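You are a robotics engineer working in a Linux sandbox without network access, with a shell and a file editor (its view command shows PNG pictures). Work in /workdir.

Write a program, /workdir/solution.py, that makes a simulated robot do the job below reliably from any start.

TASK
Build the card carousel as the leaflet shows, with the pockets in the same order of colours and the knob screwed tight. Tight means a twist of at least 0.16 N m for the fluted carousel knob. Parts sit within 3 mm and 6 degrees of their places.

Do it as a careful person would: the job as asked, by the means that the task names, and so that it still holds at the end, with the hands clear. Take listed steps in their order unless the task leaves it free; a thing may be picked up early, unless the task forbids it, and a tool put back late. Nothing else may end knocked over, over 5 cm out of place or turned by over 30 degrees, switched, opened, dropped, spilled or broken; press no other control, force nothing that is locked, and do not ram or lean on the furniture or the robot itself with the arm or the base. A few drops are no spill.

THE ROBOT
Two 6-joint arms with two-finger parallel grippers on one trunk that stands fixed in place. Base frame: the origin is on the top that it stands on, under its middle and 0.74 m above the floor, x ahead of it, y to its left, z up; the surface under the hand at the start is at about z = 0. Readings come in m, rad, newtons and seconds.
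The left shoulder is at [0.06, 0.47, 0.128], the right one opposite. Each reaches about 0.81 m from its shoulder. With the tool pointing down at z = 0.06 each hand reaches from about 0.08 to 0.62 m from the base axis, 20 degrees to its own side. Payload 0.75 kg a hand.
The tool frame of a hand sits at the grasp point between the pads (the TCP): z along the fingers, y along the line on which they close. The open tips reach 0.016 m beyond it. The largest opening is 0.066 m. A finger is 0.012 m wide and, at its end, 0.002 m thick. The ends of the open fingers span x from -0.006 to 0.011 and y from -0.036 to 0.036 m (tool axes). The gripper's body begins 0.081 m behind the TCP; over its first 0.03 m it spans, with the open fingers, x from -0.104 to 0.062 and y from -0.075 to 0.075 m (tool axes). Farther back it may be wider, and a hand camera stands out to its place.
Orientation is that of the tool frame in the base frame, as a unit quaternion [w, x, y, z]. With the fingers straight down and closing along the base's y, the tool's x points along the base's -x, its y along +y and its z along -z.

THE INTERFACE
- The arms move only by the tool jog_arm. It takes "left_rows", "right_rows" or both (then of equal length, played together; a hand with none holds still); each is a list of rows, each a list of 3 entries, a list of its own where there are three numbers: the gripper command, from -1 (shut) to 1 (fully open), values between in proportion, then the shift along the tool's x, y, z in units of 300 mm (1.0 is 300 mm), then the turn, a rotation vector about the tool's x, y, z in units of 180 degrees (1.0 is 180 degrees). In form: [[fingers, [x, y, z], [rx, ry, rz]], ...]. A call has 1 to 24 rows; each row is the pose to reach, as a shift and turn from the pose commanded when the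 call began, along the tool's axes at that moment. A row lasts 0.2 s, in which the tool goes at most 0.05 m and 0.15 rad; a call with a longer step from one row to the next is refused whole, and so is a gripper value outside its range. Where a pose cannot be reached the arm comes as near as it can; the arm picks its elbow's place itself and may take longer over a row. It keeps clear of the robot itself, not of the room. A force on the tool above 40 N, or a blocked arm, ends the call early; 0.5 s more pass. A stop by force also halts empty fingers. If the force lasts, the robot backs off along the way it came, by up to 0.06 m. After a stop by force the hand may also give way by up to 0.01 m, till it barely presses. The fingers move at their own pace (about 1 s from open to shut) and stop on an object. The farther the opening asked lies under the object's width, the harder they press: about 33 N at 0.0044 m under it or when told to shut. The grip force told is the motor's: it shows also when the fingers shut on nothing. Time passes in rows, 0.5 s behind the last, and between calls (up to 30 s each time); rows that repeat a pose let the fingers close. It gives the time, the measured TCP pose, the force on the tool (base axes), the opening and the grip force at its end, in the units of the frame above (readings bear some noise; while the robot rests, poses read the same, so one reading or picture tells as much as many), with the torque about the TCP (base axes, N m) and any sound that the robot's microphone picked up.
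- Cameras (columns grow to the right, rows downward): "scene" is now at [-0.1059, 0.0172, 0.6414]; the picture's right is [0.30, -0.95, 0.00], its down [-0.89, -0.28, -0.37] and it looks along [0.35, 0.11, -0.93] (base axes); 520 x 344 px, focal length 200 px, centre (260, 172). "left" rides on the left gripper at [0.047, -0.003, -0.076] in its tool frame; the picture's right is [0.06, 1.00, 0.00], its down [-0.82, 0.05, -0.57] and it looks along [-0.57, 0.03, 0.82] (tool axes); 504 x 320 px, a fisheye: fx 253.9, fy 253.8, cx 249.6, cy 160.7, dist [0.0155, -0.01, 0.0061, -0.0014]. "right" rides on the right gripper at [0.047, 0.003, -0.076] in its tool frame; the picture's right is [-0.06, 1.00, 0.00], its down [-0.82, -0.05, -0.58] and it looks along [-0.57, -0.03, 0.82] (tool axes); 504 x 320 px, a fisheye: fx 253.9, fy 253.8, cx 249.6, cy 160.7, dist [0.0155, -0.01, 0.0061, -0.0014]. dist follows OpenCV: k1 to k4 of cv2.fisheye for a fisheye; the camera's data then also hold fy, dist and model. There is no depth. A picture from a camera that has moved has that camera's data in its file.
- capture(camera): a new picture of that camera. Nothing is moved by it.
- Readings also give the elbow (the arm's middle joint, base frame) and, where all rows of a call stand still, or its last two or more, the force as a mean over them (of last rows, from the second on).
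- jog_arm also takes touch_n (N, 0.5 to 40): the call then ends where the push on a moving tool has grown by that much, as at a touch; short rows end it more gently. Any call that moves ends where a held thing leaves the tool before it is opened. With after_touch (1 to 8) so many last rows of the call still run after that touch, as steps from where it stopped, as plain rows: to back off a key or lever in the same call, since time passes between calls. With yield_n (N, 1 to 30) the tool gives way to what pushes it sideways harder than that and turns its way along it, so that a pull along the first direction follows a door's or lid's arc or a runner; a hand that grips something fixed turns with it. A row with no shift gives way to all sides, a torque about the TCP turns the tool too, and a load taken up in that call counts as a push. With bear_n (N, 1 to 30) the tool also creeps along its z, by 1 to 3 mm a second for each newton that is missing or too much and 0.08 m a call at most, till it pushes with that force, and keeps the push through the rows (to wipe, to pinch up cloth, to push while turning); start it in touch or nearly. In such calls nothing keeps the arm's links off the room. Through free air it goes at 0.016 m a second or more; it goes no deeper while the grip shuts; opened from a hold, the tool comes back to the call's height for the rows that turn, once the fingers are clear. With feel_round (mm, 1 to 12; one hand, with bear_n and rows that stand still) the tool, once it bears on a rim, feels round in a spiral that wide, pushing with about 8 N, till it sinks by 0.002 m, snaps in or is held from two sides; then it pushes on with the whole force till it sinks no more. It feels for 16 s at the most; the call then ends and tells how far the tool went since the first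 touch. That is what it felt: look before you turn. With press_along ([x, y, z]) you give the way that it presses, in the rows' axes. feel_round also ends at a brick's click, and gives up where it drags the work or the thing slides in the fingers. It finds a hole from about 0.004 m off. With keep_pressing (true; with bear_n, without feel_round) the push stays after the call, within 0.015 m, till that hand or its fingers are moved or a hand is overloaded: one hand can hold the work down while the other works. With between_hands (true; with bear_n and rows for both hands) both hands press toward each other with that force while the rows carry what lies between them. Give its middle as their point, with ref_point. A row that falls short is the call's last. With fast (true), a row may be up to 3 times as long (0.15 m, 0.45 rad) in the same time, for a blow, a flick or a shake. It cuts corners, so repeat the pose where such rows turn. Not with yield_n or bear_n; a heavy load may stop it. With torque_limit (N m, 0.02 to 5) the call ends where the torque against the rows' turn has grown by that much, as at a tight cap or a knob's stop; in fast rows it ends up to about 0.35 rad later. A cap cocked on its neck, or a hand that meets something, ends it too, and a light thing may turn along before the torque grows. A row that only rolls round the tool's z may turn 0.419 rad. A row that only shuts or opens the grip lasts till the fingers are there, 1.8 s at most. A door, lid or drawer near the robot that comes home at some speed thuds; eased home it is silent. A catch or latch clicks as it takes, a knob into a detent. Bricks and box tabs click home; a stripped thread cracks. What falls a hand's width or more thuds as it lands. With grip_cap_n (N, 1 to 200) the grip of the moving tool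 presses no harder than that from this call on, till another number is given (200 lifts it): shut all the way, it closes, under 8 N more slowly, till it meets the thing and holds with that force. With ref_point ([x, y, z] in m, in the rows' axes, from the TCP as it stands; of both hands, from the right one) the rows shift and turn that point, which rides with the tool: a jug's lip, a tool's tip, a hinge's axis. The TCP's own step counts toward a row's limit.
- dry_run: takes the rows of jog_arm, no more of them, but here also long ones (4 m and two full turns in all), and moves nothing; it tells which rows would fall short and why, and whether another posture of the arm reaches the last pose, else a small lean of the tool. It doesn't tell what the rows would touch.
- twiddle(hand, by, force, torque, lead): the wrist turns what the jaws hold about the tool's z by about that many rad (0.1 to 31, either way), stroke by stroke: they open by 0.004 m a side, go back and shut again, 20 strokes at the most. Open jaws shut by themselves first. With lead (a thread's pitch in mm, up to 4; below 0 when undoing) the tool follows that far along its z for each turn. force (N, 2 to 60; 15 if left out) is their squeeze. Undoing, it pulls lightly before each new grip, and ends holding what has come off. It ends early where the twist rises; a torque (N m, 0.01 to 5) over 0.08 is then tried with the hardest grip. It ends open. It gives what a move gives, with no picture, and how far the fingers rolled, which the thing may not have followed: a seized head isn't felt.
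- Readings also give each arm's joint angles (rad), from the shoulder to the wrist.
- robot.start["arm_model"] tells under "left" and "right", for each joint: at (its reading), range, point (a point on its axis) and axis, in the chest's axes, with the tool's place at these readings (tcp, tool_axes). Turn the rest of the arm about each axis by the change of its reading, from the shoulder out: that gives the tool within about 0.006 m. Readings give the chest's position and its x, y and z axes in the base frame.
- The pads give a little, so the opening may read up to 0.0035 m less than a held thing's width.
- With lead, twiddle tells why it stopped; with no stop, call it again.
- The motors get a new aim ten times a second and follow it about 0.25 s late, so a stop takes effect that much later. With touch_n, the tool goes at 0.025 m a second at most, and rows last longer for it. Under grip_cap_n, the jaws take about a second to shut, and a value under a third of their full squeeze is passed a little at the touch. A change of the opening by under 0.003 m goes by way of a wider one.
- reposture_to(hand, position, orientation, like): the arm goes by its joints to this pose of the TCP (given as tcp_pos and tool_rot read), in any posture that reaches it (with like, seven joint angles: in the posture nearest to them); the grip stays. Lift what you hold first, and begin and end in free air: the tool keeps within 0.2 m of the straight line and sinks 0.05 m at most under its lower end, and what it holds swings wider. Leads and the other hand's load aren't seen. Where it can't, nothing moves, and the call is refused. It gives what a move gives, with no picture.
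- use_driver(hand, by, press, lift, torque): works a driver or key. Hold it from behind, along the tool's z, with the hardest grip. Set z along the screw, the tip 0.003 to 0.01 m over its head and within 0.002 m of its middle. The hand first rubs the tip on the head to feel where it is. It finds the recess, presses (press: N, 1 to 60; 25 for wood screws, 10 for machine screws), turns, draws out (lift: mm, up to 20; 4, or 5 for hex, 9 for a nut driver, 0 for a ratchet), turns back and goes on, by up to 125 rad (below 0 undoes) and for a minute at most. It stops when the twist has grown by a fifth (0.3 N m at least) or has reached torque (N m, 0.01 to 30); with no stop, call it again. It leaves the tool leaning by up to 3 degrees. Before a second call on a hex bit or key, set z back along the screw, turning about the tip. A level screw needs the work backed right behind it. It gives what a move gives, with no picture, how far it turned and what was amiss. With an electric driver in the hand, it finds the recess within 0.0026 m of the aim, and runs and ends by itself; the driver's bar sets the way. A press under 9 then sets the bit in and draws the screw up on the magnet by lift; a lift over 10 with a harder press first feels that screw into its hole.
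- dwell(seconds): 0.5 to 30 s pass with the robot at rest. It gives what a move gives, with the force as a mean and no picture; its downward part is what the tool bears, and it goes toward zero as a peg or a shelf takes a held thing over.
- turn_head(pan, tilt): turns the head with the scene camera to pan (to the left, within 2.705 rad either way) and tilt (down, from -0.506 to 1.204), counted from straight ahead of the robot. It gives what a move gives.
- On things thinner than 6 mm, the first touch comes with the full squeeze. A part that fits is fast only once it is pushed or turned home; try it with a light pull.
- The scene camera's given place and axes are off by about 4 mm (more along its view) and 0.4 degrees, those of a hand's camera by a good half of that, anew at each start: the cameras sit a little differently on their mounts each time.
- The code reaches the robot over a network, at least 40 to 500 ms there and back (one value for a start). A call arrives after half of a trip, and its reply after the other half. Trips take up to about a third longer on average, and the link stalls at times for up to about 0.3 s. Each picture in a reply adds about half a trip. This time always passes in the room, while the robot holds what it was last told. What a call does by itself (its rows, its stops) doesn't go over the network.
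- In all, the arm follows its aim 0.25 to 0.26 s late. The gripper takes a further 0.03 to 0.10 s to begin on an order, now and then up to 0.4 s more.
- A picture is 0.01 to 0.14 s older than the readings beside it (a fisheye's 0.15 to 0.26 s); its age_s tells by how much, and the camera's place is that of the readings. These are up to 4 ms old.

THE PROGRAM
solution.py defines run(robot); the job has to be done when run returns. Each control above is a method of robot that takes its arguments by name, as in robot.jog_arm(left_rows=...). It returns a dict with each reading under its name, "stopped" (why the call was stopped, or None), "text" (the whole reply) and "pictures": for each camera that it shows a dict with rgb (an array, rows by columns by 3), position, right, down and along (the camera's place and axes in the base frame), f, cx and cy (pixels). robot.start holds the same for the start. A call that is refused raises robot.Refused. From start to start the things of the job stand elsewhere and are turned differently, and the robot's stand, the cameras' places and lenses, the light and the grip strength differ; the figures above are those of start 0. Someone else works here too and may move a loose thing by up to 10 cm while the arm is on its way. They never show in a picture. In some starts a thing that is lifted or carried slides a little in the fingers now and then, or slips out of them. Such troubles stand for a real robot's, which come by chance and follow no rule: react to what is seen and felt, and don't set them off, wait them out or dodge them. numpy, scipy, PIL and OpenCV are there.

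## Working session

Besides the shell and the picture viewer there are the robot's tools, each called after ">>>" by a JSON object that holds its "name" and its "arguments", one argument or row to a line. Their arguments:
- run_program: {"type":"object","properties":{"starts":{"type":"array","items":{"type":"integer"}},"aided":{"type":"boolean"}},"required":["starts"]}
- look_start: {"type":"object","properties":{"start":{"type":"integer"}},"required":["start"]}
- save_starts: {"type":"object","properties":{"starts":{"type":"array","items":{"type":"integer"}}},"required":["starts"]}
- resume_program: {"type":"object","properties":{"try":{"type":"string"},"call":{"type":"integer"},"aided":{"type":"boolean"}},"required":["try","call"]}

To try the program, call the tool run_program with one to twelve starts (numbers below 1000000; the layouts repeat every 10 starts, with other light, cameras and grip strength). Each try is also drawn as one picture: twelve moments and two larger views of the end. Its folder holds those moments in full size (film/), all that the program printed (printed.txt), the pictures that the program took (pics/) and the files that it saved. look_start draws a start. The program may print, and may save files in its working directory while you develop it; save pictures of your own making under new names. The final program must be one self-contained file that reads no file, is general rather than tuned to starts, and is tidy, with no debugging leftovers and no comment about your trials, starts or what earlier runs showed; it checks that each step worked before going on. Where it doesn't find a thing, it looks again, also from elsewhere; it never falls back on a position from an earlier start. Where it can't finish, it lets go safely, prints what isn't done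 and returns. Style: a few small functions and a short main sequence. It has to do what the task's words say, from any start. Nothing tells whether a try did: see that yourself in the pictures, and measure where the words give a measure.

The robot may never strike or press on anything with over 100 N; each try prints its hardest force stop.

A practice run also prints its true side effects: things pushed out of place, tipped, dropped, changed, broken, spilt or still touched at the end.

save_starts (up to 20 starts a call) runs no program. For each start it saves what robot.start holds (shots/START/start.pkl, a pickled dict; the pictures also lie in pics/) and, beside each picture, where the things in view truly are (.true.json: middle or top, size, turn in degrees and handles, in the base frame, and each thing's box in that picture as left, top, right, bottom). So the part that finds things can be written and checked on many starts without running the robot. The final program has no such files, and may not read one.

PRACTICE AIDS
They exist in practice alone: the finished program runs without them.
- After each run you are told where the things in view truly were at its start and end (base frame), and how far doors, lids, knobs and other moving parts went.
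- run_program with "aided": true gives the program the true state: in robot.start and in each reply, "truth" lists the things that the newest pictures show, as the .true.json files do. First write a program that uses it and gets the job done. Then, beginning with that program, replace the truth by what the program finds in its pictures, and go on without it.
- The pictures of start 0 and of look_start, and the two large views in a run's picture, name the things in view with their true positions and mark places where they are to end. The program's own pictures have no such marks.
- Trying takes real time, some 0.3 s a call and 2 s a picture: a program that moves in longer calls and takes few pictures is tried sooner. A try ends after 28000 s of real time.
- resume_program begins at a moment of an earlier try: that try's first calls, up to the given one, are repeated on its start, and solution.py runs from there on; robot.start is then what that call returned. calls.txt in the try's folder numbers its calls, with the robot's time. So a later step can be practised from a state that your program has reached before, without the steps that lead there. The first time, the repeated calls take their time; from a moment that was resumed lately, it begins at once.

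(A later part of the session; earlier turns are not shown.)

```bash
cd /workdir && cat src/a_geometry.py src/b_vision.py
```

```text
"""Builds the card carousel: foot, thrust ring, hub, four pockets, knob.

Every part has an edge model. The scene camera finds the parts roughly; the hand cameras then
fit the models to both the held part and its seat, and the arm is steered by the difference.
"""
import copy
from collections import defaultdict, namedtuple
from functools import partial
from itertools import chain, dropwhile, islice, product

import cv2
import numpy as np
from numpy.linalg import inv, norm
from scipy.spatial import cKDTree
from scipy.spatial.transform import Rotation

MM = 0.001
DEG = np.pi / 180


class Trouble(Exception):
    """A step did not work out."""


# ---------------------------------------------------------------- poses and shapes

def unit(v):
    return v / norm(v, axis=-1, keepdims=True)


def pose(at=(0, 0, 0), turn=(0, 0, 0)):
    """4 x 4 pose from a position and a rotation (vector or matrix)."""
    out = np.eye(4)
    out[:3, :3] = turn if np.ndim(turn) == 2 else Rotation.from_rotvec(turn).as_matrix()
    out[:3, 3] = at
    return out


def flat(x, y, z=0.0, yaw=0.0):
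    return pose((x, y, z), (0, 0, yaw))


def raised(T, height):
    return flat(0, 0, height) @ T


def carry(T, points):
    return points @ T[:3, :3].T + T[:3, 3]


def rotvec(T):
    return Rotation.from_matrix(T[:3, :3]).as_rotvec()


def twist(T):
    return np.r_[T[:3, 3], rotvec(T)]


def yaw_of(T):
    return np.arctan2(T[1, 0], T[0, 0])


def upright(T):
    return flat(*T[:2, 3], 0, yaw_of(T))


def on_table(T):
    return np.allclose(T, upright(T))


def wrap(angle, period=2 * np.pi):
    return (angle + period / 2) % period - period / 2


def rect(x0, x1, y0, y1, z):
    return np.array([(x0, y0, z), (x1, y0, z), (x1, y1, z), (x0, y1, z)], float)


def circle(r, z, n=40):
    a = np.arange(n) * 2 * np.pi / n
    return np.c_[r * np.cos(a), r * np.sin(a), np.full(n, z)]


def box(x0, x1, y0, y1, z0, z1):
    return np.array([rect(x0, x1, y0, y1, z0), rect(x0, x1, y0, y1, z1)])


def cone(r0, z0, r1, z1, n=40):
    return np.array([circle(r0, z0, n), circle(r1, z1, n)])


def slab(x0, x1, outline):
    return np.array([[(x, y, z) for y, z in outline] for x in (x0, x1)], float)


class Shape:
    """Convex solids (two parallel outlines each, in mm), with points along their edges.

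    It looks the same after a turn of so many degrees (symmetry; 0 if it is round).
    """

    def __init__(self, solids, holes=(), spacing=2.0, symmetry=360):
        self.solids, self.symmetry, self.faces, edges = solids, symmetry * DEG, [], []
        for a, b in (solid * MM for solid in solids):
            a2, b2, n = np.roll(a, -1, 0), np.roll(b, -1, 0), len(a)
            cap = np.cross(a[1] - a[0], a[2] - a[0])
            normals, on = unit(np.vstack([np.cross(a2 - a, b - a), cap, cap])), np.vstack([a, a[0], b[0]])
            normals *= np.sign(((on - (a + b).mean(0) / 2) * normals).sum(1))[:, None]
            # Knife edges are bevelled, or a margin round the solid would reach far beyond them.
            bevels = [(unit(side + cap), p) for cap, outline in zip(normals[n:], (a, b))
                      for side, p in zip(normals, outline) if side @ cap < -0.5]
            planes, through = np.array([*zip(normals, on), *bevels]).transpose(1, 0, 2)
            self.faces.append((planes, (planes * through).sum(1)))
            for i in range(n):
                edges += [(a[i], a2[i], normals[i], normals[n]), (b[i], b2[i], normals[i], normals[n + 1]),
                          (a[i], b[i], normals[i], normals[i - 1])]
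        rims = [(p, q, (0, 0, 1), (0, 0, 0)) for h in holes for p, q in zip(h * MM, np.roll(h * MM, -1, 0))]
        start, end, left, right = np.array(edges + rims).transpose(1, 0, 2)
        length = norm(end - start, axis=1)
        count = np.maximum(1, np.round(length / (spacing * MM))).astype(int)
        e = np.repeat(np.arange(len(count)), count)
        part = np.concatenate([(np.arange(k) + 0.5) / k for k in count])
        points, along = start[e] + (end - start)[e] * part[:, None], unit(end - start)[e]
        sharp = (left * right).sum(1)[e] < 0.9
        # Probe round each edge point, to drop the seams where two solids join flush.
        a = (np.arange(16)[:, None, None] + 0.5) * np.pi / 8
        probes = points + 0.3 * MM * (np.cos(a) * left[e] + np.sin(a) * np.cross(along, left[e]))
        buried = (self.distance(probes) < 1e-7).sum(0)
        first = np.isin(np.arange(len(e)), np.unique(np.round(points * 2000), axis=0, return_index=True)[1])
        keep = (e >= len(edges)) | np.where(sharp, first & (buried != 8) & (buried < 15), buried <= 8)
        self.points, self.along, self.sharp = points[keep], along[keep], sharp[keep]
        self.left, self.right, self.step = left[e][keep], right[e][keep], (length / count)[e][keep]

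    def between(self, low, high):
        """The same solids, with only the edges between two heights (mm)."""
        part, keep = copy.copy(self), (self.points[:, 2] > low * MM) & (self.points[:, 2] < high * MM)
        for field in ('points', 'along', 'sharp', 'left', 'right', 'step'):
            setattr(part, field, getattr(self, field)[keep])
        return part

    def distance(self, points):
        return np.min([(points @ normals.T - d).max(-1) for normals, d in self.faces], axis=0)

    def hides(self, eye, points, margin=-0.1 * MM):
        """Which points cannot be seen from the eye for this shape, grown by the margin."""
        rays, hidden = points - eye, np.zeros(len(points), bool)
        for normals, d in self.faces:
            slope = rays @ normals.T + 1e-12
            t = (d + margin - normals @ eye) / slope
            hidden |= np.where(slope < 0, t, 0).max(1).clip(0) < np.where(slope > 0, t, 1).min(1).clip(max=0.998)
        return hidden

    def seen_from(self, eye):
        left, right = (((eye - self.points) * n).sum(1) > 0 for n in (self.left, self.right))
        i = np.flatnonzero(np.where(self.sharp, left | right, left != right))
        return i[~self.hides(eye, self.points[i])]

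    def tipped(self, angle):
        """Its pose on the table when it is tipped about its x axis by so many degrees."""
        T = pose(turn=(angle * DEG, 0, 0)) @ flat(0, 0, -self.points[:, 2].max() / 2)
        return raised(T, -carry(T, self.points)[:, 2].min())


class Fallen(Shape):
    """A part that has tipped over. Fingers that close along x get hold of it at its handles (mm), this wide."""

    def __init__(self, part, angle, handles, width, **looks):
        self.part, self.angle, self.width, self.frame = part, angle, width * MM, part.tipped(angle)
        self.handles = carry(self.frame, np.array(handles) * MM)
        super().__init__([carry(self.frame, solid * MM) / MM for solid in part.solids], **looks)


# ---------------------------------------------------------------- the kit and the robot's body

def hub_solids():
    arm = [box(10, 20.4, -5.7, 5.7, 0, 7.4), box(20.4, 64, -12.5, 12.5, 0, 7.4),
           slab(46.1, 49.7, [(-9.7, 7.4), (9.7, 7.4), (9.7, 35), (7, 39.2), (-7, 39.2), (-9.7, 35)])]
    return [cone(11.8, 0, 11.8, 70)] + [carry(flat(0, 0, 0, k * 90 * DEG), s) for k in range(4) for s in arm]


def pocket_solids():
    end = [(-6.6, 0), (17.1, 0), (17.1, 27.7), (-6.6, 44.6)]
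    return [box(-48, 48, -8.7, -6.6, 0, 50), box(-45.9, 45.9, 15, 17.1, 0, 27.7), box(-45.9, 45.9, -6.6, 15, 0, 2),
            slab(-48, -45.9, end), slab(45.9, 48, end), box(-13.3, 13.3, -16.8, -14.2, 0, 33.5),
            box(-13.3, -10.8, -14.2, -8.7, 0, 33.5), box(10.8, 13.3, -14.2, -8.7, 0, 33.5)]


def foot_solids():
    return [cone(66, 0, 66, 9.2, 90), cone(66, 9.2, 18.9, 16, 90), cone(18.9, 16, 16.1, 21.8),
            cone(5, 21.8, 5, 102, 24), cone(4, 101, 4, 113, 24), cone(4, 113, 3, 114, 24)]


RING_SEAT, HUB_SEAT, POCKET_SEAT, KNOB_SEAT, POST_TOP, TONGUE_TOP = MM * np.array([22.2, 31, 38.5, 102, 114, 70.2])
POCKET_RADIUS, FOOT_RADIUS, CAROUSEL_RADIUS, THREAD_LENGTH = MM * np.array([59.35, 66, 91, 7.5])

FOOT = Shape(foot_solids(), symmetry=0)
RIM, POST = FOOT.between(-1, 9.3), FOOT.between(101.9, 115)  # the foot is shiny: only these edges show reliably
POST.sharp = POST.points[:, 2] > 113.9 * MM
RING = Shape([cone(16, 0, 16, 8.2)], holes=[circle(5.4, 8.2)], symmetry=0)
HUB = Shape(hub_solids(), holes=[circle(5.3, 70)], symmetry=90)
POCKET = Shape(pocket_solids())
KNOB = Shape([cone(10.7, 0, 10.7, 13), cone(15.4, 13, 15.4, 27)], symmetry=0)
STAND = Shape(foot_solids() + [solid + (0, 0, HUB_SEAT / MM) for solid in hub_solids()], symmetry=90)
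FALLEN = (Fallen(POCKET, -90, [(0, -15, 20)], 26.6), Fallen(POCKET, 90, [(-47, 2, 36), (47, 2, 36)], 2.1),
          Fallen(KNOB, 69, [(0, 0, 19)], 30.8), Fallen(KNOB, 90, [(0, 0, 19)], 30.8),
          Fallen(KNOB, 180, [(0, 0, 17)], 30.8, holes=[circle(4.2, 27)], symmetry=0),
          Fallen(RING, 90, [(0, 0, 5)], 31, symmetry=180))
LEAFLET = Shape([slab(-210, 210, [(-96, 0), (-95, 0), (38, 265), (37, 265)])], spacing=8)
MAST = Shape([cone(47, 0, 47, 48, 16), box(-34, 30, -33, 33, 48, 115),
              np.array([circle(21, 115, 8) - (5, 0, 0), circle(21, 560, 8) - (180, 0, 0)])], spacing=20)
ARM_BASE = Shape([cone(108, 0, 108, 18, 8), cone(72, 18, 72, 85, 12), cone(60, 85, 60, 160, 12),
                  box(-205, 0, -50, 50, 0, 55)], spacing=20)
FINGER = Shape([np.array([rect(-1.5, 8.8, 0, 0.1, 16.4), rect(-27, 24.4, 6.3, 32, -60)]), box(0, 30, 3, 34, -64, -41)],
               spacing=4)
PALM = Shape([box(-30, 35, -75, 75, -130, -81), box(-104, 62, -30, 30, -150, -78),
              box(-40, 40, -40, 40, -240, -150)], spacing=10)

FINGER_OUTLINE = MM * np.array([[(17.2, 17.4, -25), (8.8, -0.14, 16.44)], [(8.8, 0, 16.44), (-1.5, 0, 16.44)],
                                [(-1.5, 0, 16.44), (-15.2, 3.43, -25)]])
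CAMERA_MOUNT = {'left': pose((0.047, -0.0028, -0.076), (-0.4900, -0.4612, 1.4595)),
                'right': pose((0.047, 0.0028, -0.076), (-0.4688, -0.4977, 1.5743))}
COLOURS = ('red', 'yellow', 'green', 'blue')
SHAPES = {'leaflet': LEAFLET, 'foot': FOOT, 'ring': RING, 'hub': HUB, 'knob': KNOB, **dict.fromkeys(COLOURS, POCKET)}
# The share of a shape's edges that a picture has to show; dark on dark, few of them do.
LEAST_SHARE = defaultdict(lambda: 0.4, {FOOT: 0.7, RING: 0.5, KNOB: 0.3, STAND: 0.3})


def fingers_at(tool, gap):
    return [(FINGER, tool @ np.diag([1, side, 1, 1]) @ flat(0, gap / 2)) for side in (1, -1)]


def clearance(movers, obstacles):
    """The least distance between two lists of (shape, pose)."""
    points = np.vstack([carry(T, shape.points) for shape, T in movers])
    return min(shape.distance(carry(inv(T), points)).min() for shape, T in obstacles)


# ---------------------------------------------------------------- fitting shapes to pictures

class View:
    """A picture, the camera's pose, and the shapes (shape, pose) that may stand in the way."""

    def __init__(self, picture, camera=None):
        self.lens, self.screens = picture, []
        axes = Rotation.from_matrix(np.c_[picture['right'], picture['down'], picture['along']]).as_matrix()
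        self.camera = pose(picture['position'], axes) if camera is None else camera
        self.image = cv2.GaussianBlur(picture['rgb'].astype(np.float32), (0, 0), 0.5)
        smooth = cv2.GaussianBlur(self.image, (0, 0), 1.0)
        self.slopes = [cv2.Sobel(smooth, -1, *d) / 8 for d in ((1, 0), (0, 1))]
        self.size = np.array(self.image.shape[1::-1])

    def project(self, points):
        lens, p = self.lens, carry(inv(self.camera), points)
        if 'dist' in lens:
            r = norm(p[..., :2], axis=-1) + 1e-12
            angle = np.arctan2(r, p[..., 2])
            scale = angle * np.polyval(np.r_[lens['dist'][::-1], 1], angle ** 2) / r
        else:
            scale = 1 / p[..., 2].clip(1e-3)
        return p[..., :2] * scale[..., None] * (lens['f'], lens.get('fy', lens['f'])) + (lens['cx'], lens['cy'])

    def sample(self, pixels, image=None):
        pixels = pixels.astype(np.float32)
        return cv2.remap(self.image if image is None else image, pixels[..., 0], pixels[..., 1],
                         cv2.INTER_CUBIC, borderMode=cv2.BORDER_REPLICATE)

    def shows(self, points, margin=0.8 * MM):
        pixels = self.project(points)
        ok = ((pixels > 3) & (pixels < self.size - 4)).all(1) & (norm(pixels - self.size / 2, axis=1) < 270)
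        for shape, T in self.screens:
            ok[ok] = ~shape.hides(carry(inv(T), self.camera[:3, 3]), carry(inv(T), points[ok]), margin)
        return ok

    def outline(self, shape, T):
        """The visible edge points of a shape: places, pixels, normals in the picture, weights."""
        i = shape.seen_from(carry(inv(T), self.camera[:3, 3]))
        i = i[self.shows(carry(T, shape.points[i]))]
        return self.edge_marks(carry(T, shape.points[i]), shape.along[i] @ T[:3, :3].T * shape.step[i, None])

    def edge_marks(self, points, steps):
        pixels = self.project(points)
        along = (self.project(points + steps / 10) - pixels) * 10
        return points, pixels, unit(along)[:, ::-1] * (1, -1), (norm(along, axis=1) / 3).clip(max=1)

    def edge_offsets(self, pixels, normals, spread):
        """How far along each normal the likeliest edge lies (px), and how strong it is."""
        s = np.arange(-int(2.5 * spread) - 2, int(2.5 * spread) + 2.1, 0.5)
        line = pixels[:, None] + s[:, None] * normals[:, None]
        profile = np.mean([self.sample(line + k * normals[:, None, ::-1] * (1, -1)) for k in (-1, 0, 1)], axis=0)
        slope = norm(profile[:, 2:] - profile[:, :-2], axis=-1)
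        before, here, after, s = slope[:, :-2], slope[:, 1:-1], slope[:, 2:], s[2:-2]
        merit = ((here > before) & (here >= after)) * np.sqrt(here) * np.exp(-0.5 * (s / spread) ** 2)
        best = np.arange(len(pixels)), merit.argmax(1)
        fine = 0.25 * (before - after)[best] / (before - 2 * here + after)[best].clip(max=-1e-6)
        return s[best[1]] + fine.clip(-0.5, 0.5), here[best] * (merit[best] > 0)


def refine(view, marks, T, doubt, spreads=(3, 2, 2, 1.5, 1.2, 1.2, 1.2), prior=None):
    """Moves pose T till the edge marks(T) lie on the picture's edges.

    The doubt is the covariance (3 shifts, 3 turns, in its own axes) of the prior, which is T if none is given.
    Returns the pose, the share of the edges that were found in their places, and the doubt that is left.
    """
    prior, stiffness = T if prior is None else prior, inv(doubt)
    for spread in spreads:
        points, pixels, normals, weight = marks(T)
        if weight.sum() < 5:
            return T, 0.0, doubt
        offset, strength = view.edge_offsets(pixels, normals, spread)
        share = np.average((abs(offset) < 0.9) * (strength / 10).clip(max=1) ** 2, weights=weight)
        weight = weight * (strength / 20).clip(max=1) ** 2 / (1 + (2 * offset / spread) ** 2) ** 2
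        shift = np.stack([((view.project(points + 1e-6 * axis) - pixels) * normals).sum(1) * 1e6
                          for axis in T[:3, :3].T], axis=1)
        J = np.c_[shift, np.cross(carry(inv(T), points), shift)]
        left = inv(J.T * weight @ J + stiffness)
        step = left @ (J.T @ (weight * offset) + stiffness @ twist(inv(T) @ prior))
        T = T @ pose(step[:3], step[3:])
    return T, share, left


def guesses(view, shape, poses, reach, count):
    """Slides each pose's outline over the picture by up to reach px; returns the best poses."""
    stride = 1 if reach < 12 else 2
    shifts = np.mgrid[-reach:reach + 1:stride, -reach:reach + 1:stride].reshape(2, -1).T
    found = []
    for T in poses:
        points, pixels, normals, weight = view.outline(shape, T)
        if weight.sum() < 6:
            continue
        i = np.arange(0, len(points), len(points) // 250 + 1)
        u, v = (pixels[i].round().astype(int) + shifts[:, None]).clip(0, view.size - 1).transpose(2, 0, 1)
        slope = norm(view.slopes[0][v, u] * normals[i, :1] + view.slopes[1][v, u] * normals[i, 1:], axis=-1)
        score = np.sqrt(slope.clip(max=25)) @ weight[i] / weight[i].sum()
        middle = points.mean(0)
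        per_metre = (view.project(middle + MM * np.eye(3)[:2]) - view.project(middle)).T / MM
        for _ in range(count):
            k = score.argmax()
            found.append((score[k], flat(*np.linalg.solve(per_metre, shifts[k])) @ T))
            score[norm(shifts - shifts[k], axis=1) < 4] = 0
    return [T for _, T in sorted(found, key=lambda f: -f[0])[:count]]


def slack(level, height, tilt, yaw):
    """The doubt in a pose, from its scatter in mm and degrees."""
    return np.diag(np.square([level * MM, level * MM, height * MM, tilt * DEG, tilt * DEG, yaw * DEG]))


def spun(shape, T, span, step):
    """A pose turned about its axis by up to span degrees either way."""
    span = min(span, round(shape.symmetry / DEG / 2))
    return [T @ flat(0, 0, 0, yaw * DEG) for yaw in range(-(span // step) * step, span + 1, step)]


def fit(view, shape, starts, doubt, reach, count=3):
    """The pose at which the shape matches the picture best, up to reach px from one of the starts."""
    tries = [refine(view, partial(view.outline, shape), T, doubt) for T in guesses(view, shape, starts, reach, count)]
    return max(tries, key=lambda f: f[1], default=(starts[0], 0.0, doubt))


def lean_to_post(view, T, doubt):
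    """Leans the fitted foot till its post's top lies where the picture shows it, if it does."""
    leans = [np.cross((0, 0, 1), (inv(T) @ P)[:3, 3]) / POST_TOP for P in guesses(view, POST, [T], 11, 4)]
    tries = [refine(view, partial(view.outline, POST), T @ pose(turn=lean), doubt, (1.5, 1.2, 1.2, 1.2), T)
             for lean in leans]
    oddness = lambda P: twist(inv(T) @ P) @ inv(doubt) @ twist(inv(T) @ P)
    found, share, left = max(tries, key=lambda f: f[1] - 0.02 * oddness(f[0]), default=(T, 0.0, doubt))
    note('post', round(share, 2), np.round([f[1] for f in tries], 2) * 100, rotvec(inv(T) @ found) / DEG, round(oddness(found), 1))
    return (found, left) if share > 0.4 else (T, doubt)


def find_mount(picture, side, gap):
    """Where the hand's camera truly sits in the tool frame, from the outline of the open fingers."""
    view, part = View(picture, CAMERA_MOUNT[side]), np.linspace(0.06, 0.94, 16)[:, None, None]
    start, end = FINGER_OUTLINE.transpose(1, 0, 2) + (0, gap / 2, 0)
    points = (start + part * (end - start)).reshape(-1, 3)
    steps = np.tile((end - start) / 16, (16, 1))
    points, steps = (carry(inv(view.camera), np.r_[a, a * (1, -1, 1)]) for a in (points, steps))
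    steps -= inv(view.camera)[:3, 3]
    nominal = view.camera
    marks = lambda T: view.edge_marks(carry(T, points), steps @ T[:3, :3].T)
    T = refine(view, marks, nominal, slack(3, 3, 0.1, 0.1), spreads=np.repeat((10, 5, 2, 1.2), 3))[0]
    return nominal @ inv(T) @ nominal


# ---------------------------------------------------------------- finding the parts on the table

TABLE_GRID = np.stack(np.meshgrid(np.arange(-0.16, 0.52, 0.004), np.arange(-0.52, 0.52, 0.004), indexing='ij'), -1)
LOOKS = {'foot': (0.066, 0.010), 'ring': (0.016, 0.008), 'hub': (0.05, 0.02), 'knob': (0.016, 0.02),
         **dict.fromkeys(COLOURS, (0.03, 0.025))}  # radius and height of the patch that a part shows
HUES = {'red': 0, 'yellow': 48, 'green': 135, 'blue': 225}
TABLE_COLOUR = np.array([165, 150, 122])
ON_TABLE = slack(20, 0.1, 0.01, 10)
Find = namedtuple('Find', 'shape place share score')


def table_spots(height):
    return np.c_[TABLE_GRID.reshape(-1, 2), np.full(TABLE_GRID.size // 2, height)]


def likeness(view, name):
    """0 to 1 for each pixel: has it the part's colour, judged against that of the table?"""
    spots = table_spots(0)[::11]
    spots = spots[(abs(spots[:, :2] - (0.15, 0)) < (0.2, 0.4)).all(1) & view.shows(spots)]
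    ratio = view.image / (np.median(view.sample(view.project(spots)[None])[0], axis=0) if len(spots) else TABLE_COLOUR)
    level = ratio.mean(-1)
    hue, saturation, value = cv2.split(cv2.cvtColor((ratio * TABLE_COLOUR).astype(np.float32), cv2.COLOR_RGB2HSV))
    cool = (ratio[..., 2] - ratio[..., 0]) / level.clip(0.2)
    if name in HUES:
        vivid = (saturation - (0.2 if name in ('green', 'blue') else 0.45)) * 6
        score = np.minimum(vivid, 3 - abs(wrap(hue - HUES[name], 360)) / 10) * (value > 15)
    elif name in ('ring', 'leaflet'):
        score = np.minimum((ratio[..., 2] - 1.15) * 5, (level - 1.05) * 8)
    else:
        dull = (0.55 - saturation) * 8 + (level < 0.2) * 8
        score = np.min([np.maximum((0.7 - level) * 5, (cool - 0.08) * 7), dull, (1.1 - level) * 8], axis=0)
    return score.clip(0, 1).astype(np.float32)


def find_leaflet(view):
    """The leaflet leans ahead of the robot or behind it: the bright sheet with the right outline."""
    bright = cv2.morphologyEx(likeness(view, 'leaflet'), cv2.MORPH_CLOSE, np.ones((15, 15)))
    u, v = np.meshgrid(np.arange(-0.225, 0.23, 0.01), np.arange(-0.045, 0.7, 0.03))
    sheet = np.stack([u, 0.133 * v - 0.096, 0.265 * v], -1).reshape(-1, 3)
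    inside = ((abs(u) < 0.21) & (v > 0)).ravel()
    tries = [flat(ahead * x, y, 0, (yaw - ahead * 90) * DEG) for ahead in (1, -1) for x in np.arange(0.15, 0.65, 0.015)
             for y in np.arange(-0.25, 0.25, 0.02) for yaw in range(-20, 21, 5)]

    def contrast(T):
        pixels = view.project(carry(T, sheet))
        seen = ((pixels > 0) & (pixels < view.size)).all(1)
        values = view.sample(pixels[None], bright)[0] * seen
        return values[inside].mean() - values[~inside].mean()

    return fit(view, LEAFLET, spun(LEAFLET, max(tries, key=contrast), 4, 2), ON_TABLE, 8)[0]


def colour_match(view, like, shape, T):
    """How much more of the part's colour lies inside its outline than round it."""
    eye, middle = view.camera[:3, 3], carry(T, shape.points.mean(0))
    across = np.mgrid[-1:1:41j, -1:1:41j].reshape(2, -1).T @ view.camera[:3, :2].T
    spots = middle + 1.6 * abs(shape.points).max() * across
    inside = shape.hides(carry(inv(T), eye), carry(inv(T), 2 * spots - eye))
    around = (cv2.dilate(inside.reshape(41, 41).astype(np.uint8), np.ones((5, 5))).ravel() > 0) & ~inside
    values = view.sample(view.project(spots)[None], like)[0] * view.shows(spots)
    return values[inside].mean() - values[around].mean()


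def patches(view, like, radius, height):
    """The middles of the patches of that size and height that have the colour, best first."""
    spots = table_spots(height)
    patch = view.sample(view.project(spots).reshape(TABLE_GRID.shape), like)
    tinted = np.flatnonzero(patch > 0.05)
    patch.flat[tinted] *= view.shows(spots[tinted], 8 * MM)
    blur = lambda r: cv2.GaussianBlur(patch, (0, 0), r / 0.004)
    response = blur(0.6 * radius) - blur(1.3 * radius)
    peaks = np.flatnonzero((response == cv2.dilate(response, np.ones((9, 9)))) & (response > 0.06))
    return spots[sorted(peaks, key=lambda k: -response.flat[k])[:6]]


def new_patches(view, earlier, name):
    """The spots that have a part's colour now and did not have it in an earlier view from the same place."""
    change = likeness(view, name) - cv2.dilate(likeness(earlier, name), np.ones((3, 3)))
    return patches(view, change.clip(0), *LOOKS[name])[:2, :2]


def fit_near(view, like, shape, spot, doubt):
    """Fits a shape that stands near a spot, turned any way."""
    reach = int(0.024 * view.lens['f'] / norm(spot - view.camera[:3, 3]))
    starts = spun(shape, flat(*spot[:2]), 180, 10 if reach < 12 else 5)
    tries = [fit(view, shape, starts[i:i + 10], doubt, reach, 4) for i in range(0, len(starts), 10)]
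    T, share, _ = max(tries, key=lambda f: f[1])
    note('  part', getattr(shape, 'angle', 0), T[:3, 3] * 1000, round(share, 2), round(share * colour_match(view, like, shape, T), 2))
    return Find(shape, upright(T), share, share * colour_match(view, like, shape, T))


def find_part(view, name, shapes, doubt):
    """Looks for a loose part: colour and edges tell which patch it is, the edges alone which of its shapes it has."""
    like, finds = likeness(view, name), []
    note('find', name)
    for spot in patches(view, like, *LOOKS[name]):
        fits = [fit_near(view, like, shape, spot, doubt) for shape in shapes]
        finds += sorted((find for find in fits if find.score > 0.3), key=lambda find: find.share)[-1:]
        if any(find.score > 0.5 for find in finds):
            break
    return max(finds, key=lambda find: find.score, default=None)
```

```bash
cd /workdir && cat src/c_arm.py src/d_bench.py
```

```text
# ---------------------------------------------------------------- the arms

JOINTS = [0, 1, 3, 4, 5, 6]  # the third entry of the joint readings is not a joint
UPPER_ARM, FOREARM, WRIST = np.array([0.06, 0, 0.3]), 0.3, 0.1997
EASY_STRETCH, FULL_STRETCH = 0.59, 0.602
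DOWN = pose(turn=(0, np.pi, 0))


def lead(q, way):
    """How far each joint must be aimed beyond q, against the arm's weight and, going this way, its friction."""
    reach = 0.306 * np.sin(q[1] + 0.2) + FOREARM * np.sin(q[1] + q[2])
    return np.array([0, 3 - 56 * reach, -6, 0, 0, 0]) / 1000 + way * np.array([2, 4 + 35 * reach, 8, 1.5, 3, 2]) / 1000


class Arm:
    """One arm. Its joints are soft, stick, and read wrong by a degree or two; it learns all three."""

    def __init__(self, robot, side):
        self.robot, self.side = robot, side
        model = robot.start['arm_model'][side]
        self.shoulder = np.add(model['point'][1], robot.start['chest position'])
        self.limits = np.array(model['range'])[JOINTS].T
        self.limits[:, 3], self.limits[0, 4] = (-1.5, 1.5), 0.2  # keeps the wrist from flipping over
        self.trim = np.zeros(6)
        self.error, self.error_doubt = np.zeros(6), np.eye(6) * (1.5 * DEG) ** 2
        self.error_at_post = self.error, self.error_doubt  # the same two, as measured over the bare post
        self.mount, self.grip, self.aim = CAMERA_MOUNT[side], 1.0, None
        self.holds = self.grasp = None  # the held part's name, and the grasp used on it
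        self.hold = self.sure_hold = None  # its pose in the tool frame: as last seen, and as last seen clearly
        self.offset = np.zeros(2)  # where the hand found that part, from where the scene camera had it
        self.read(robot.start)

    def read(self, reply):
        self.reply, self.gap = reply, reply[self.side + '_finger_gap']
        turn = Rotation.from_quat(np.roll(reply[self.side + '_tool_rot'], -1)).as_matrix()
        self.q = self.joints(pose(reply[self.side + '_tcp_pos'], turn))

    def forward(self, q):
        return (pose(self.shoulder, (0, 0, q[0])) @ pose(turn=(0, q[1], 0)) @ pose(UPPER_ARM, (0, q[2], 0))
                @ pose((0, 0, FOREARM), (0, 0, q[3])) @ pose(turn=(0, q[4], 0)) @ pose((0, 0, WRIST), (0, 0, q[5])))

    def stretch(self, T):
        """From the shoulder to the wrist, at a tool pose."""
        return carry(T, np.array([0, 0, -WRIST])) - self.shoulder

    def joints(self, T):
        """The joint angles for a tool pose, elbow up."""
        (x, y, z), upper, bend = self.stretch(T), norm(UPPER_ARM), np.arctan2(UPPER_ARM[0], UPPER_ARM[2])
        far = min(norm([x, y, z]), upper + FOREARM - 1e-6)
        slope, waist = np.arctan2(np.hypot(x, y), z), np.arctan2(y, x)
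        shoulder = slope - np.arccos((upper ** 2 + far ** 2 - FOREARM ** 2) / (2 * upper * far)) - bend
        fore = slope + np.arccos((FOREARM ** 2 + far ** 2 - upper ** 2) / (2 * FOREARM * far))
        rest = Rotation.from_euler('ZY', (waist, fore)).inv() * Rotation.from_matrix(T[:3, :3])
        return np.r_[waist, shoulder, fore - shoulder, rest.as_euler('ZYZ')]

    def reserve(self, T):
        """How far the joints are from their limits at a tool pose (rad); below 0 where it is out of reach."""
        q = self.joints(T)
        return -1 if norm(self.stretch(T)) > FULL_STRETCH else np.min([q - self.limits[0], self.limits[1] - q])

    def eased(self, T, pivot=None):
        """The pose, leaned outward (about the pivot, else on the spot) as far as needed to be within easy reach."""
        across, pivot = unit(np.cross(T[:3, 3] - self.shoulder, (0, 0, 1))), T[:3, 3] if pivot is None else pivot
        for lean in range(40):
            leaned = pose(pivot, across * lean * DEG) @ pose(-pivot) @ T
            if norm(self.stretch(leaned)) < EASY_STRETCH:
                break
        return leaned

    def lifted(self, T, height, pivot=None):
        """The pose raised, and drawn away from the arm's own base if it is close to that."""
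        out = T[:2, 3] - self.shoulder[:2]
        return self.eased(flat(*unit(out) * np.clip(0.22 - norm(out), 0, height / 2), height) @ T, pivot)

    @property
    def tool(self):
        return self.forward(self.q + self.error)

    @property
    def held(self):
        return self.tool @ self.hold

    def settle(self):
        """Aims the arm afresh where it stands: at the start, and after a call that fell short."""
        self.aim = self.forward(self.q + lead(self.q, 0) + self.trim)
        x, y, z, w = Rotation.from_matrix(self.aim[:3, :3]).as_quat().tolist()
        try:
            self.read(self.robot.reposture_to(hand=self.side, position=self.aim[:3, 3].tolist(),
                                              orientation=[w, x, y, z], like=self.reply[self.side + '_joint angles']))
        except self.robot.Refused:
            self.aim = self.forward(self.q)

    def rows(self, aims):
        steps = [twist(inv(self.aim) @ aim) for aim in aims]
        return {self.side + '_rows': [[self.grip, (s[:3] / 0.3).tolist(), (s[3:] / np.pi).tolist()] for s in steps]}

    def play_rows(self, aims, **options):
        for i in range(0, len(aims), 24):
            try:
                self.read(self.robot.jog_arm(**self.rows(aims[i:i + 24]), **options))
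                fault = self.reply['stopped'] or 'out of reach' in self.reply['text'] and 'out of reach'
            except self.robot.Refused as refusal:
                fault = str(refusal)
            if fault:
                self.settle()
                raise Trouble(f'the {self.side} arm fell short: {fault}')
            self.aim = aims[i:i + 24][-1]

    def sweep(self, q, goal, pace):
        """Joint angles from q to a tool pose, evenly in bearing, reach, height and the tool's turn."""
        if self.reserve(goal) < 0:
            raise Trouble(f'the {self.side} arm cannot reach {goal[:3, 3].round(3)}')
        start, end = self.forward(q), self.joints(goal)
        count = int(max(norm((goal - start)[:3, 3]) / pace, (abs(end - q)[[0, 5]].sum()) / (3 * pace),
                        abs(end - q).max() / (3 * pace))) + 1
        ends = [T[:3, 3] - self.shoulder for T in (start, goal)]
        polar = np.array([(np.arctan2(y, x), np.hypot(x, y), z) for x, y, z in ends])
        path = []
        for part in np.arange(1, count) / count:
            T, (bearing, reach, height) = self.forward(q + part * (end - q)), np.dot((1 - part, part), polar)
            T[:3, 3] = self.shoulder + (reach * np.cos(bearing), reach * np.sin(bearing), height)
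            path.append(self.joints(T) if self.reserve(T) >= 0 else q + part * (end - q))
        return path + [end]

    def path(self, goals, pace):
        """The joint readings along a way through the goals."""
        path = [self.q + self.error]
        for goal in goals:
            path += self.sweep(path[-1], goal, pace)
        return np.array(path) - self.error

    def allows(self, *goals):
        """Would the robot, which keeps well clear of its own body, go through these poses?"""
        try:
            aims = [self.forward(q) for q in self.path(goals, 0.3)[1:]]
            return 'fall short' not in self.robot.dry_run(**self.rows(aims[-24:]))['text']
        except (Trouble, self.robot.Refused):
            return False

    def move(self, *goals, pace=0.028, free=True, wiggle=0.0):
        """Moves the tool through the goals, leading each joint by its friction; the wrist may circle as it goes."""
        path = self.path(goals, pace)
        way, aims, end = np.zeros(6), [], path[-1]
        for i, (last, q) in enumerate(zip(path, path[1:])):
            way = np.where(abs(q - last) > 0.0003, np.sign(q - last), way) * (abs(path - self.q).max(0) > 0.001)
            circling = wiggle * np.array([0, 0, 0, np.sin(0.8 * i) / max(0.5, np.sin(q[4])), np.cos(0.8 * i), 0])
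            aims.append(self.forward(q + lead(q, way) + self.trim + circling))
        self.play_rows(aims + aims[-1:] * 2 + [self.forward(end + lead(end, 0) + self.trim)])
        self.error_doubt = self.error_doubt + np.eye(6) * (0.3 * DEG) ** 2 * abs(end - path[0]).sum()
        self.trim += 0.3 * free * abs(way) * (end - self.q).clip(-0.008, 0.008)

    def centre(self, point, target, tolerance=0.35 * MM):
        """Brings a point that rides with the tool over a target, by small steps of the wrist alone."""
        wrist = np.eye(6)[3:5]
        for _ in range(8):
            place = lambda step: carry(self.forward(self.q + self.error + step), point)[:2]
            miss = target[:2] - place(0)
            if norm(miss) < tolerance:
                break
            step = np.linalg.solve(np.array([place(1e-4 * d) - place(0) for d in wrist]).T * 1e4, miss) @ wrist
            self.play_rows([self.forward(self.joints(self.aim) + step.clip(-0.01, 0.01))] * 2)
        return norm(target[:2] - carry(self.tool, point)[:2])

    def look(self, screens=(), picture=None):
        """The view of the hand's camera, in a new picture or in one just taken."""
        picture = picture or self.robot.capture(camera=self.side)['pictures'][self.side]
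        view = View(picture, self.tool @ self.mount)
        view.screens = fingers_at(self.tool, self.gap) + list(screens)
        return view

    def locate(self, view, shape, T, wide):
        """Fits a standing shape; None if it isn't there. Its seeming tilt and height tell how wrong the joints read."""
        tool, q = self.tool, self.q + self.error
        J = np.array([twist(inv(T) @ self.forward(q + d) @ inv(tool) @ T) for d in 1e-6 * np.eye(6)]).T * 1e6
        doubt = slack(15 if wide else 4, *((0.3, 0.05) if on_table(T) else (4, 4)), 3) + J @ self.error_doubt @ J.T
        starts, reach, count = (spun(shape, T, 45, 4), 45, 5) if wide else ([T], 6, 2)
        found, share, left = fit(view, RIM if shape is FOOT else shape, starts, doubt, reach, count)
        if share < LEAST_SHARE[shape] + (0 if wide else 0.15):
            return None
        if shape is FOOT and not self.holds:
            found, left = lean_to_post(view, found, left)
        gain = -self.error_doubt @ J.T @ inv(doubt)
        self.error = self.error + gain @ twist(inv(T) @ found)
        self.error_doubt = self.error_doubt - gain @ (doubt - left) @ gain.T
        return self.tool @ inv(tool) @ found

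    def fingers(self, gap, force=15):
        """Sets the opening (0 grips, with that force) and returns the opening reached."""
        self.grip = float(np.clip(gap / 0.033 - 1, -1, 1))
        self.play_rows([self.aim] * 3, grip_cap_n=force)
        return self.gap

    def turn(self, angle):
        """Rolls the tool alone, clockwise from above; returns the twist that it then exerts."""
        count = int(abs(angle) / 0.4) + 1
        self.play_rows([self.aim @ flat(0, 0, 0, angle * min(1, i / count)) for i in range(1, count + 2)])
        return self.reply[self.side + '_torque'][2]

    def press(self, depth):
        """Aims the soft arm lower, so that it presses with about a newton for each millimetre."""
        self.play_rows([raised(self.aim, -depth)])

    def polar(self, bearing, reach, height, roll=0.0):
        """A tool-down pose, given from the shoulder."""
        return flat(*self.shoulder[:2], 0, bearing) @ flat(reach, 0, height, -roll) @ DOWN


# ---------------------------------------------------------------- the bench: what stands where

PARTS = ('foot', *COLOURS, 'hub', 'ring', 'knob')
STEPS = ('ring', 'hub', 'green', 'blue', 'yellow', 'red', 'knob')
ON_POST = ('ring', 'hub')
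ROUND = ('red', 'yellow', 'blue', 'green')  # the leaflet's view from above, anticlockwise
SEATS = {'foot': np.eye(4), 'ring': flat(0, 0, RING_SEAT), 'hub': flat(0, 0, HUB_SEAT), 'knob': flat(0, 0, KNOB_SEAT),
         **{name: flat(0, 0, POCKET_SEAT, k * 90 * DEG) @ flat(0, POCKET_RADIUS) for k, name in enumerate(ROUND)}}
TRAVEL_HEIGHT, SWING_REACH, LEAST_RESERVE = 0.21, 0.26, 0.1


def stances(name):
    """The part's shape as it stands, then as it may lie."""
    return [SHAPES[name]] + [shape for shape in FALLEN if shape.part is SHAPES[name]]


def hand_at(tool, gap):
    return fingers_at(tool, gap) + [(PALM, tool)]


class Bench:
    """The two arms, where the loose things stand, and what is built on the foot."""

    def __init__(self, robot):
        self.robot, self.places, self.built, self.thread_left = robot, {}, [], THREAD_LENGTH
        self.shapes = dict(SHAPES)  # each thing's shape as it stands or lies
        self.first_view = None  # the scene camera's, before anything was moved
        self.plot = None  # where the carousel is to stand
        self.tried = []  # the tool's poses at the grasps of this step
        self.arms = [Arm(robot, side) for side in ('left', 'right')]
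        self.body = [(MAST, np.eye(4))] + [(ARM_BASE, flat(*arm.shoulder[:2])) for arm in self.arms]

    def seat(self, name):
        return raised(SEATS[name], self.thread_left * (name == 'knob'))

    def things(self, *but):
        places = {**self.places, **{name: self.places['foot'] @ self.seat(name) for name in self.built}}
        return self.body + [(self.shapes[name], T) for name, T in places.items() if name not in but]

    def is_loose(self, name):
        """Is the part by itself on the table, as far as is known?"""
        if name == 'foot':
            return not self.built
        return name not in self.built and (name not in self.places or on_table(self.places[name]))

    def nearest_arms(self, name):
        return sorted(self.arms, key=lambda arm: norm(arm.shoulder[:2] - self.places[name][:2, 3]))

    def rating(self, arm, tool, gap, *but):
        """How good a tool pose is (below 0: of no use): clear of everything first, then easy for the arm."""
        reserve = arm.reserve(tool)
        if reserve < LEAST_RESERVE:
            return -1
        ease = min(1, 0.4 + 2 * reserve) - 0.05 * abs(arm.joints(tool)[5]) - (1 + tool[2, 2])
        return min(0.025, clearance(hand_at(tool, gap), self.things(*but))) * ease

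    def route(self, arm, goal):
        """Up and clear of the arm's own base, round it, out and down."""
        goal = arm.eased(goal)
        start, end = arm.joints(arm.tool), arm.joints(goal)
        high = [arm.lifted(T, max(0, TRAVEL_HEIGHT - T[2, 3])) for T in (arm.tool, goal)]
        swing = [arm.polar(q[0], SWING_REACH, T[2, 3], q[5]) for q, T in zip((start, end), high)]
        return [high[0], *(swing if abs(start[0] - end[0]) > 0.35 else ()), high[1], goal]

    def park(self, but=None):
        for arm in self.arms:
            if arm is not but and norm(arm.tool[:2, 3] - arm.shoulder[:2] - (SWING_REACH, 0)) > 0.03:
                arm.move(*self.route(arm, arm.polar(0, SWING_REACH, 0.26)))

    def travel(self, arm, goal):
        self.park(but=arm)
        arm.move(*self.route(arm, goal))

    def survey(self):
        """Finds the carousel and the loose parts that stand upright, with the scene camera.

        Returns the parts that it misses, each with the spots where it may have got to.
        """
        self.park()
        view = View(self.robot.capture(camera='scene')['pictures']['scene'])
        view.screens = self.body
        if 'leaflet' not in self.places:
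            self.first_view, self.places['leaflet'] = view, find_leaflet(view)
        if self.built:
            view.screens = self.things(*PARTS)
            self.find_carousel(view)
        loose, missed = [name for name in PARTS if self.is_loose(name)], {}
        for i, name in enumerate(loose):
            view.screens = self.things(*missed, *loose[i:])
            if not self.spot(view, name, [SHAPES[name]]):
                missed[name] = new_patches(view, self.first_view, name)
        return missed

    def spot(self, view, name, shapes, doubt=ON_TABLE):
        found = find_part(view, name, shapes, doubt)
        if found:
            self.shapes[name], self.places[name] = found.shape, found.place
        return bool(found)

    def find_carousel(self, view):
        shape = Shape([carry(self.seat(name), solid * MM) / MM for name in ['foot'] + self.built
                       for solid in SHAPES[name].solids], symmetry=360 if 'hub' in self.built else 0)
        pockets = {name: likeness(view, name) for name in self.built if name in COLOURS}
        colours = lambda T: sum(colour_match(view, like, POCKET, T @ SEATS[name]) for name, like in pockets.items())
        for reach, span, least in ((6, 20, 0.7), (40, 180, 0.4)):
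            found, share, _ = fit(view, shape, spun(shape, self.places['foot'], span, 10), ON_TABLE, reach, 6)
            note('carousel', reach, round(share, 2))
            if share > least:
                self.places['foot'] = max((upright(found) @ flat(0, 0, 0, k * 90 * DEG) for k in range(4)), key=colours)
                return

    def see(self, arm, view, name, shape, rough):
        """Fits a standing shape in a hand's picture and notes its place."""
        T = self.places[name]
        for wide in (False, True)[rough:]:
            found = arm.locate(view, shape, T, wide)
            if found is not None:
                if not shape.symmetry:
                    found = found @ flat(0, 0, 0, yaw_of(T) - yaw_of(found))
                self.places[name] = upright(found) if on_table(T) else found
                return found
        self.places[name] = upright(T)
        raise Trouble(f'the {name} is not where it was')

    def see_stand(self, arm, view, rough=False):
        view.screens += self.things(arm.holds, 'foot', 'hub' if 'hub' in self.built else None)
        return self.see(arm, view, 'foot', STAND if 'hub' in self.built else FOOT, rough)
```

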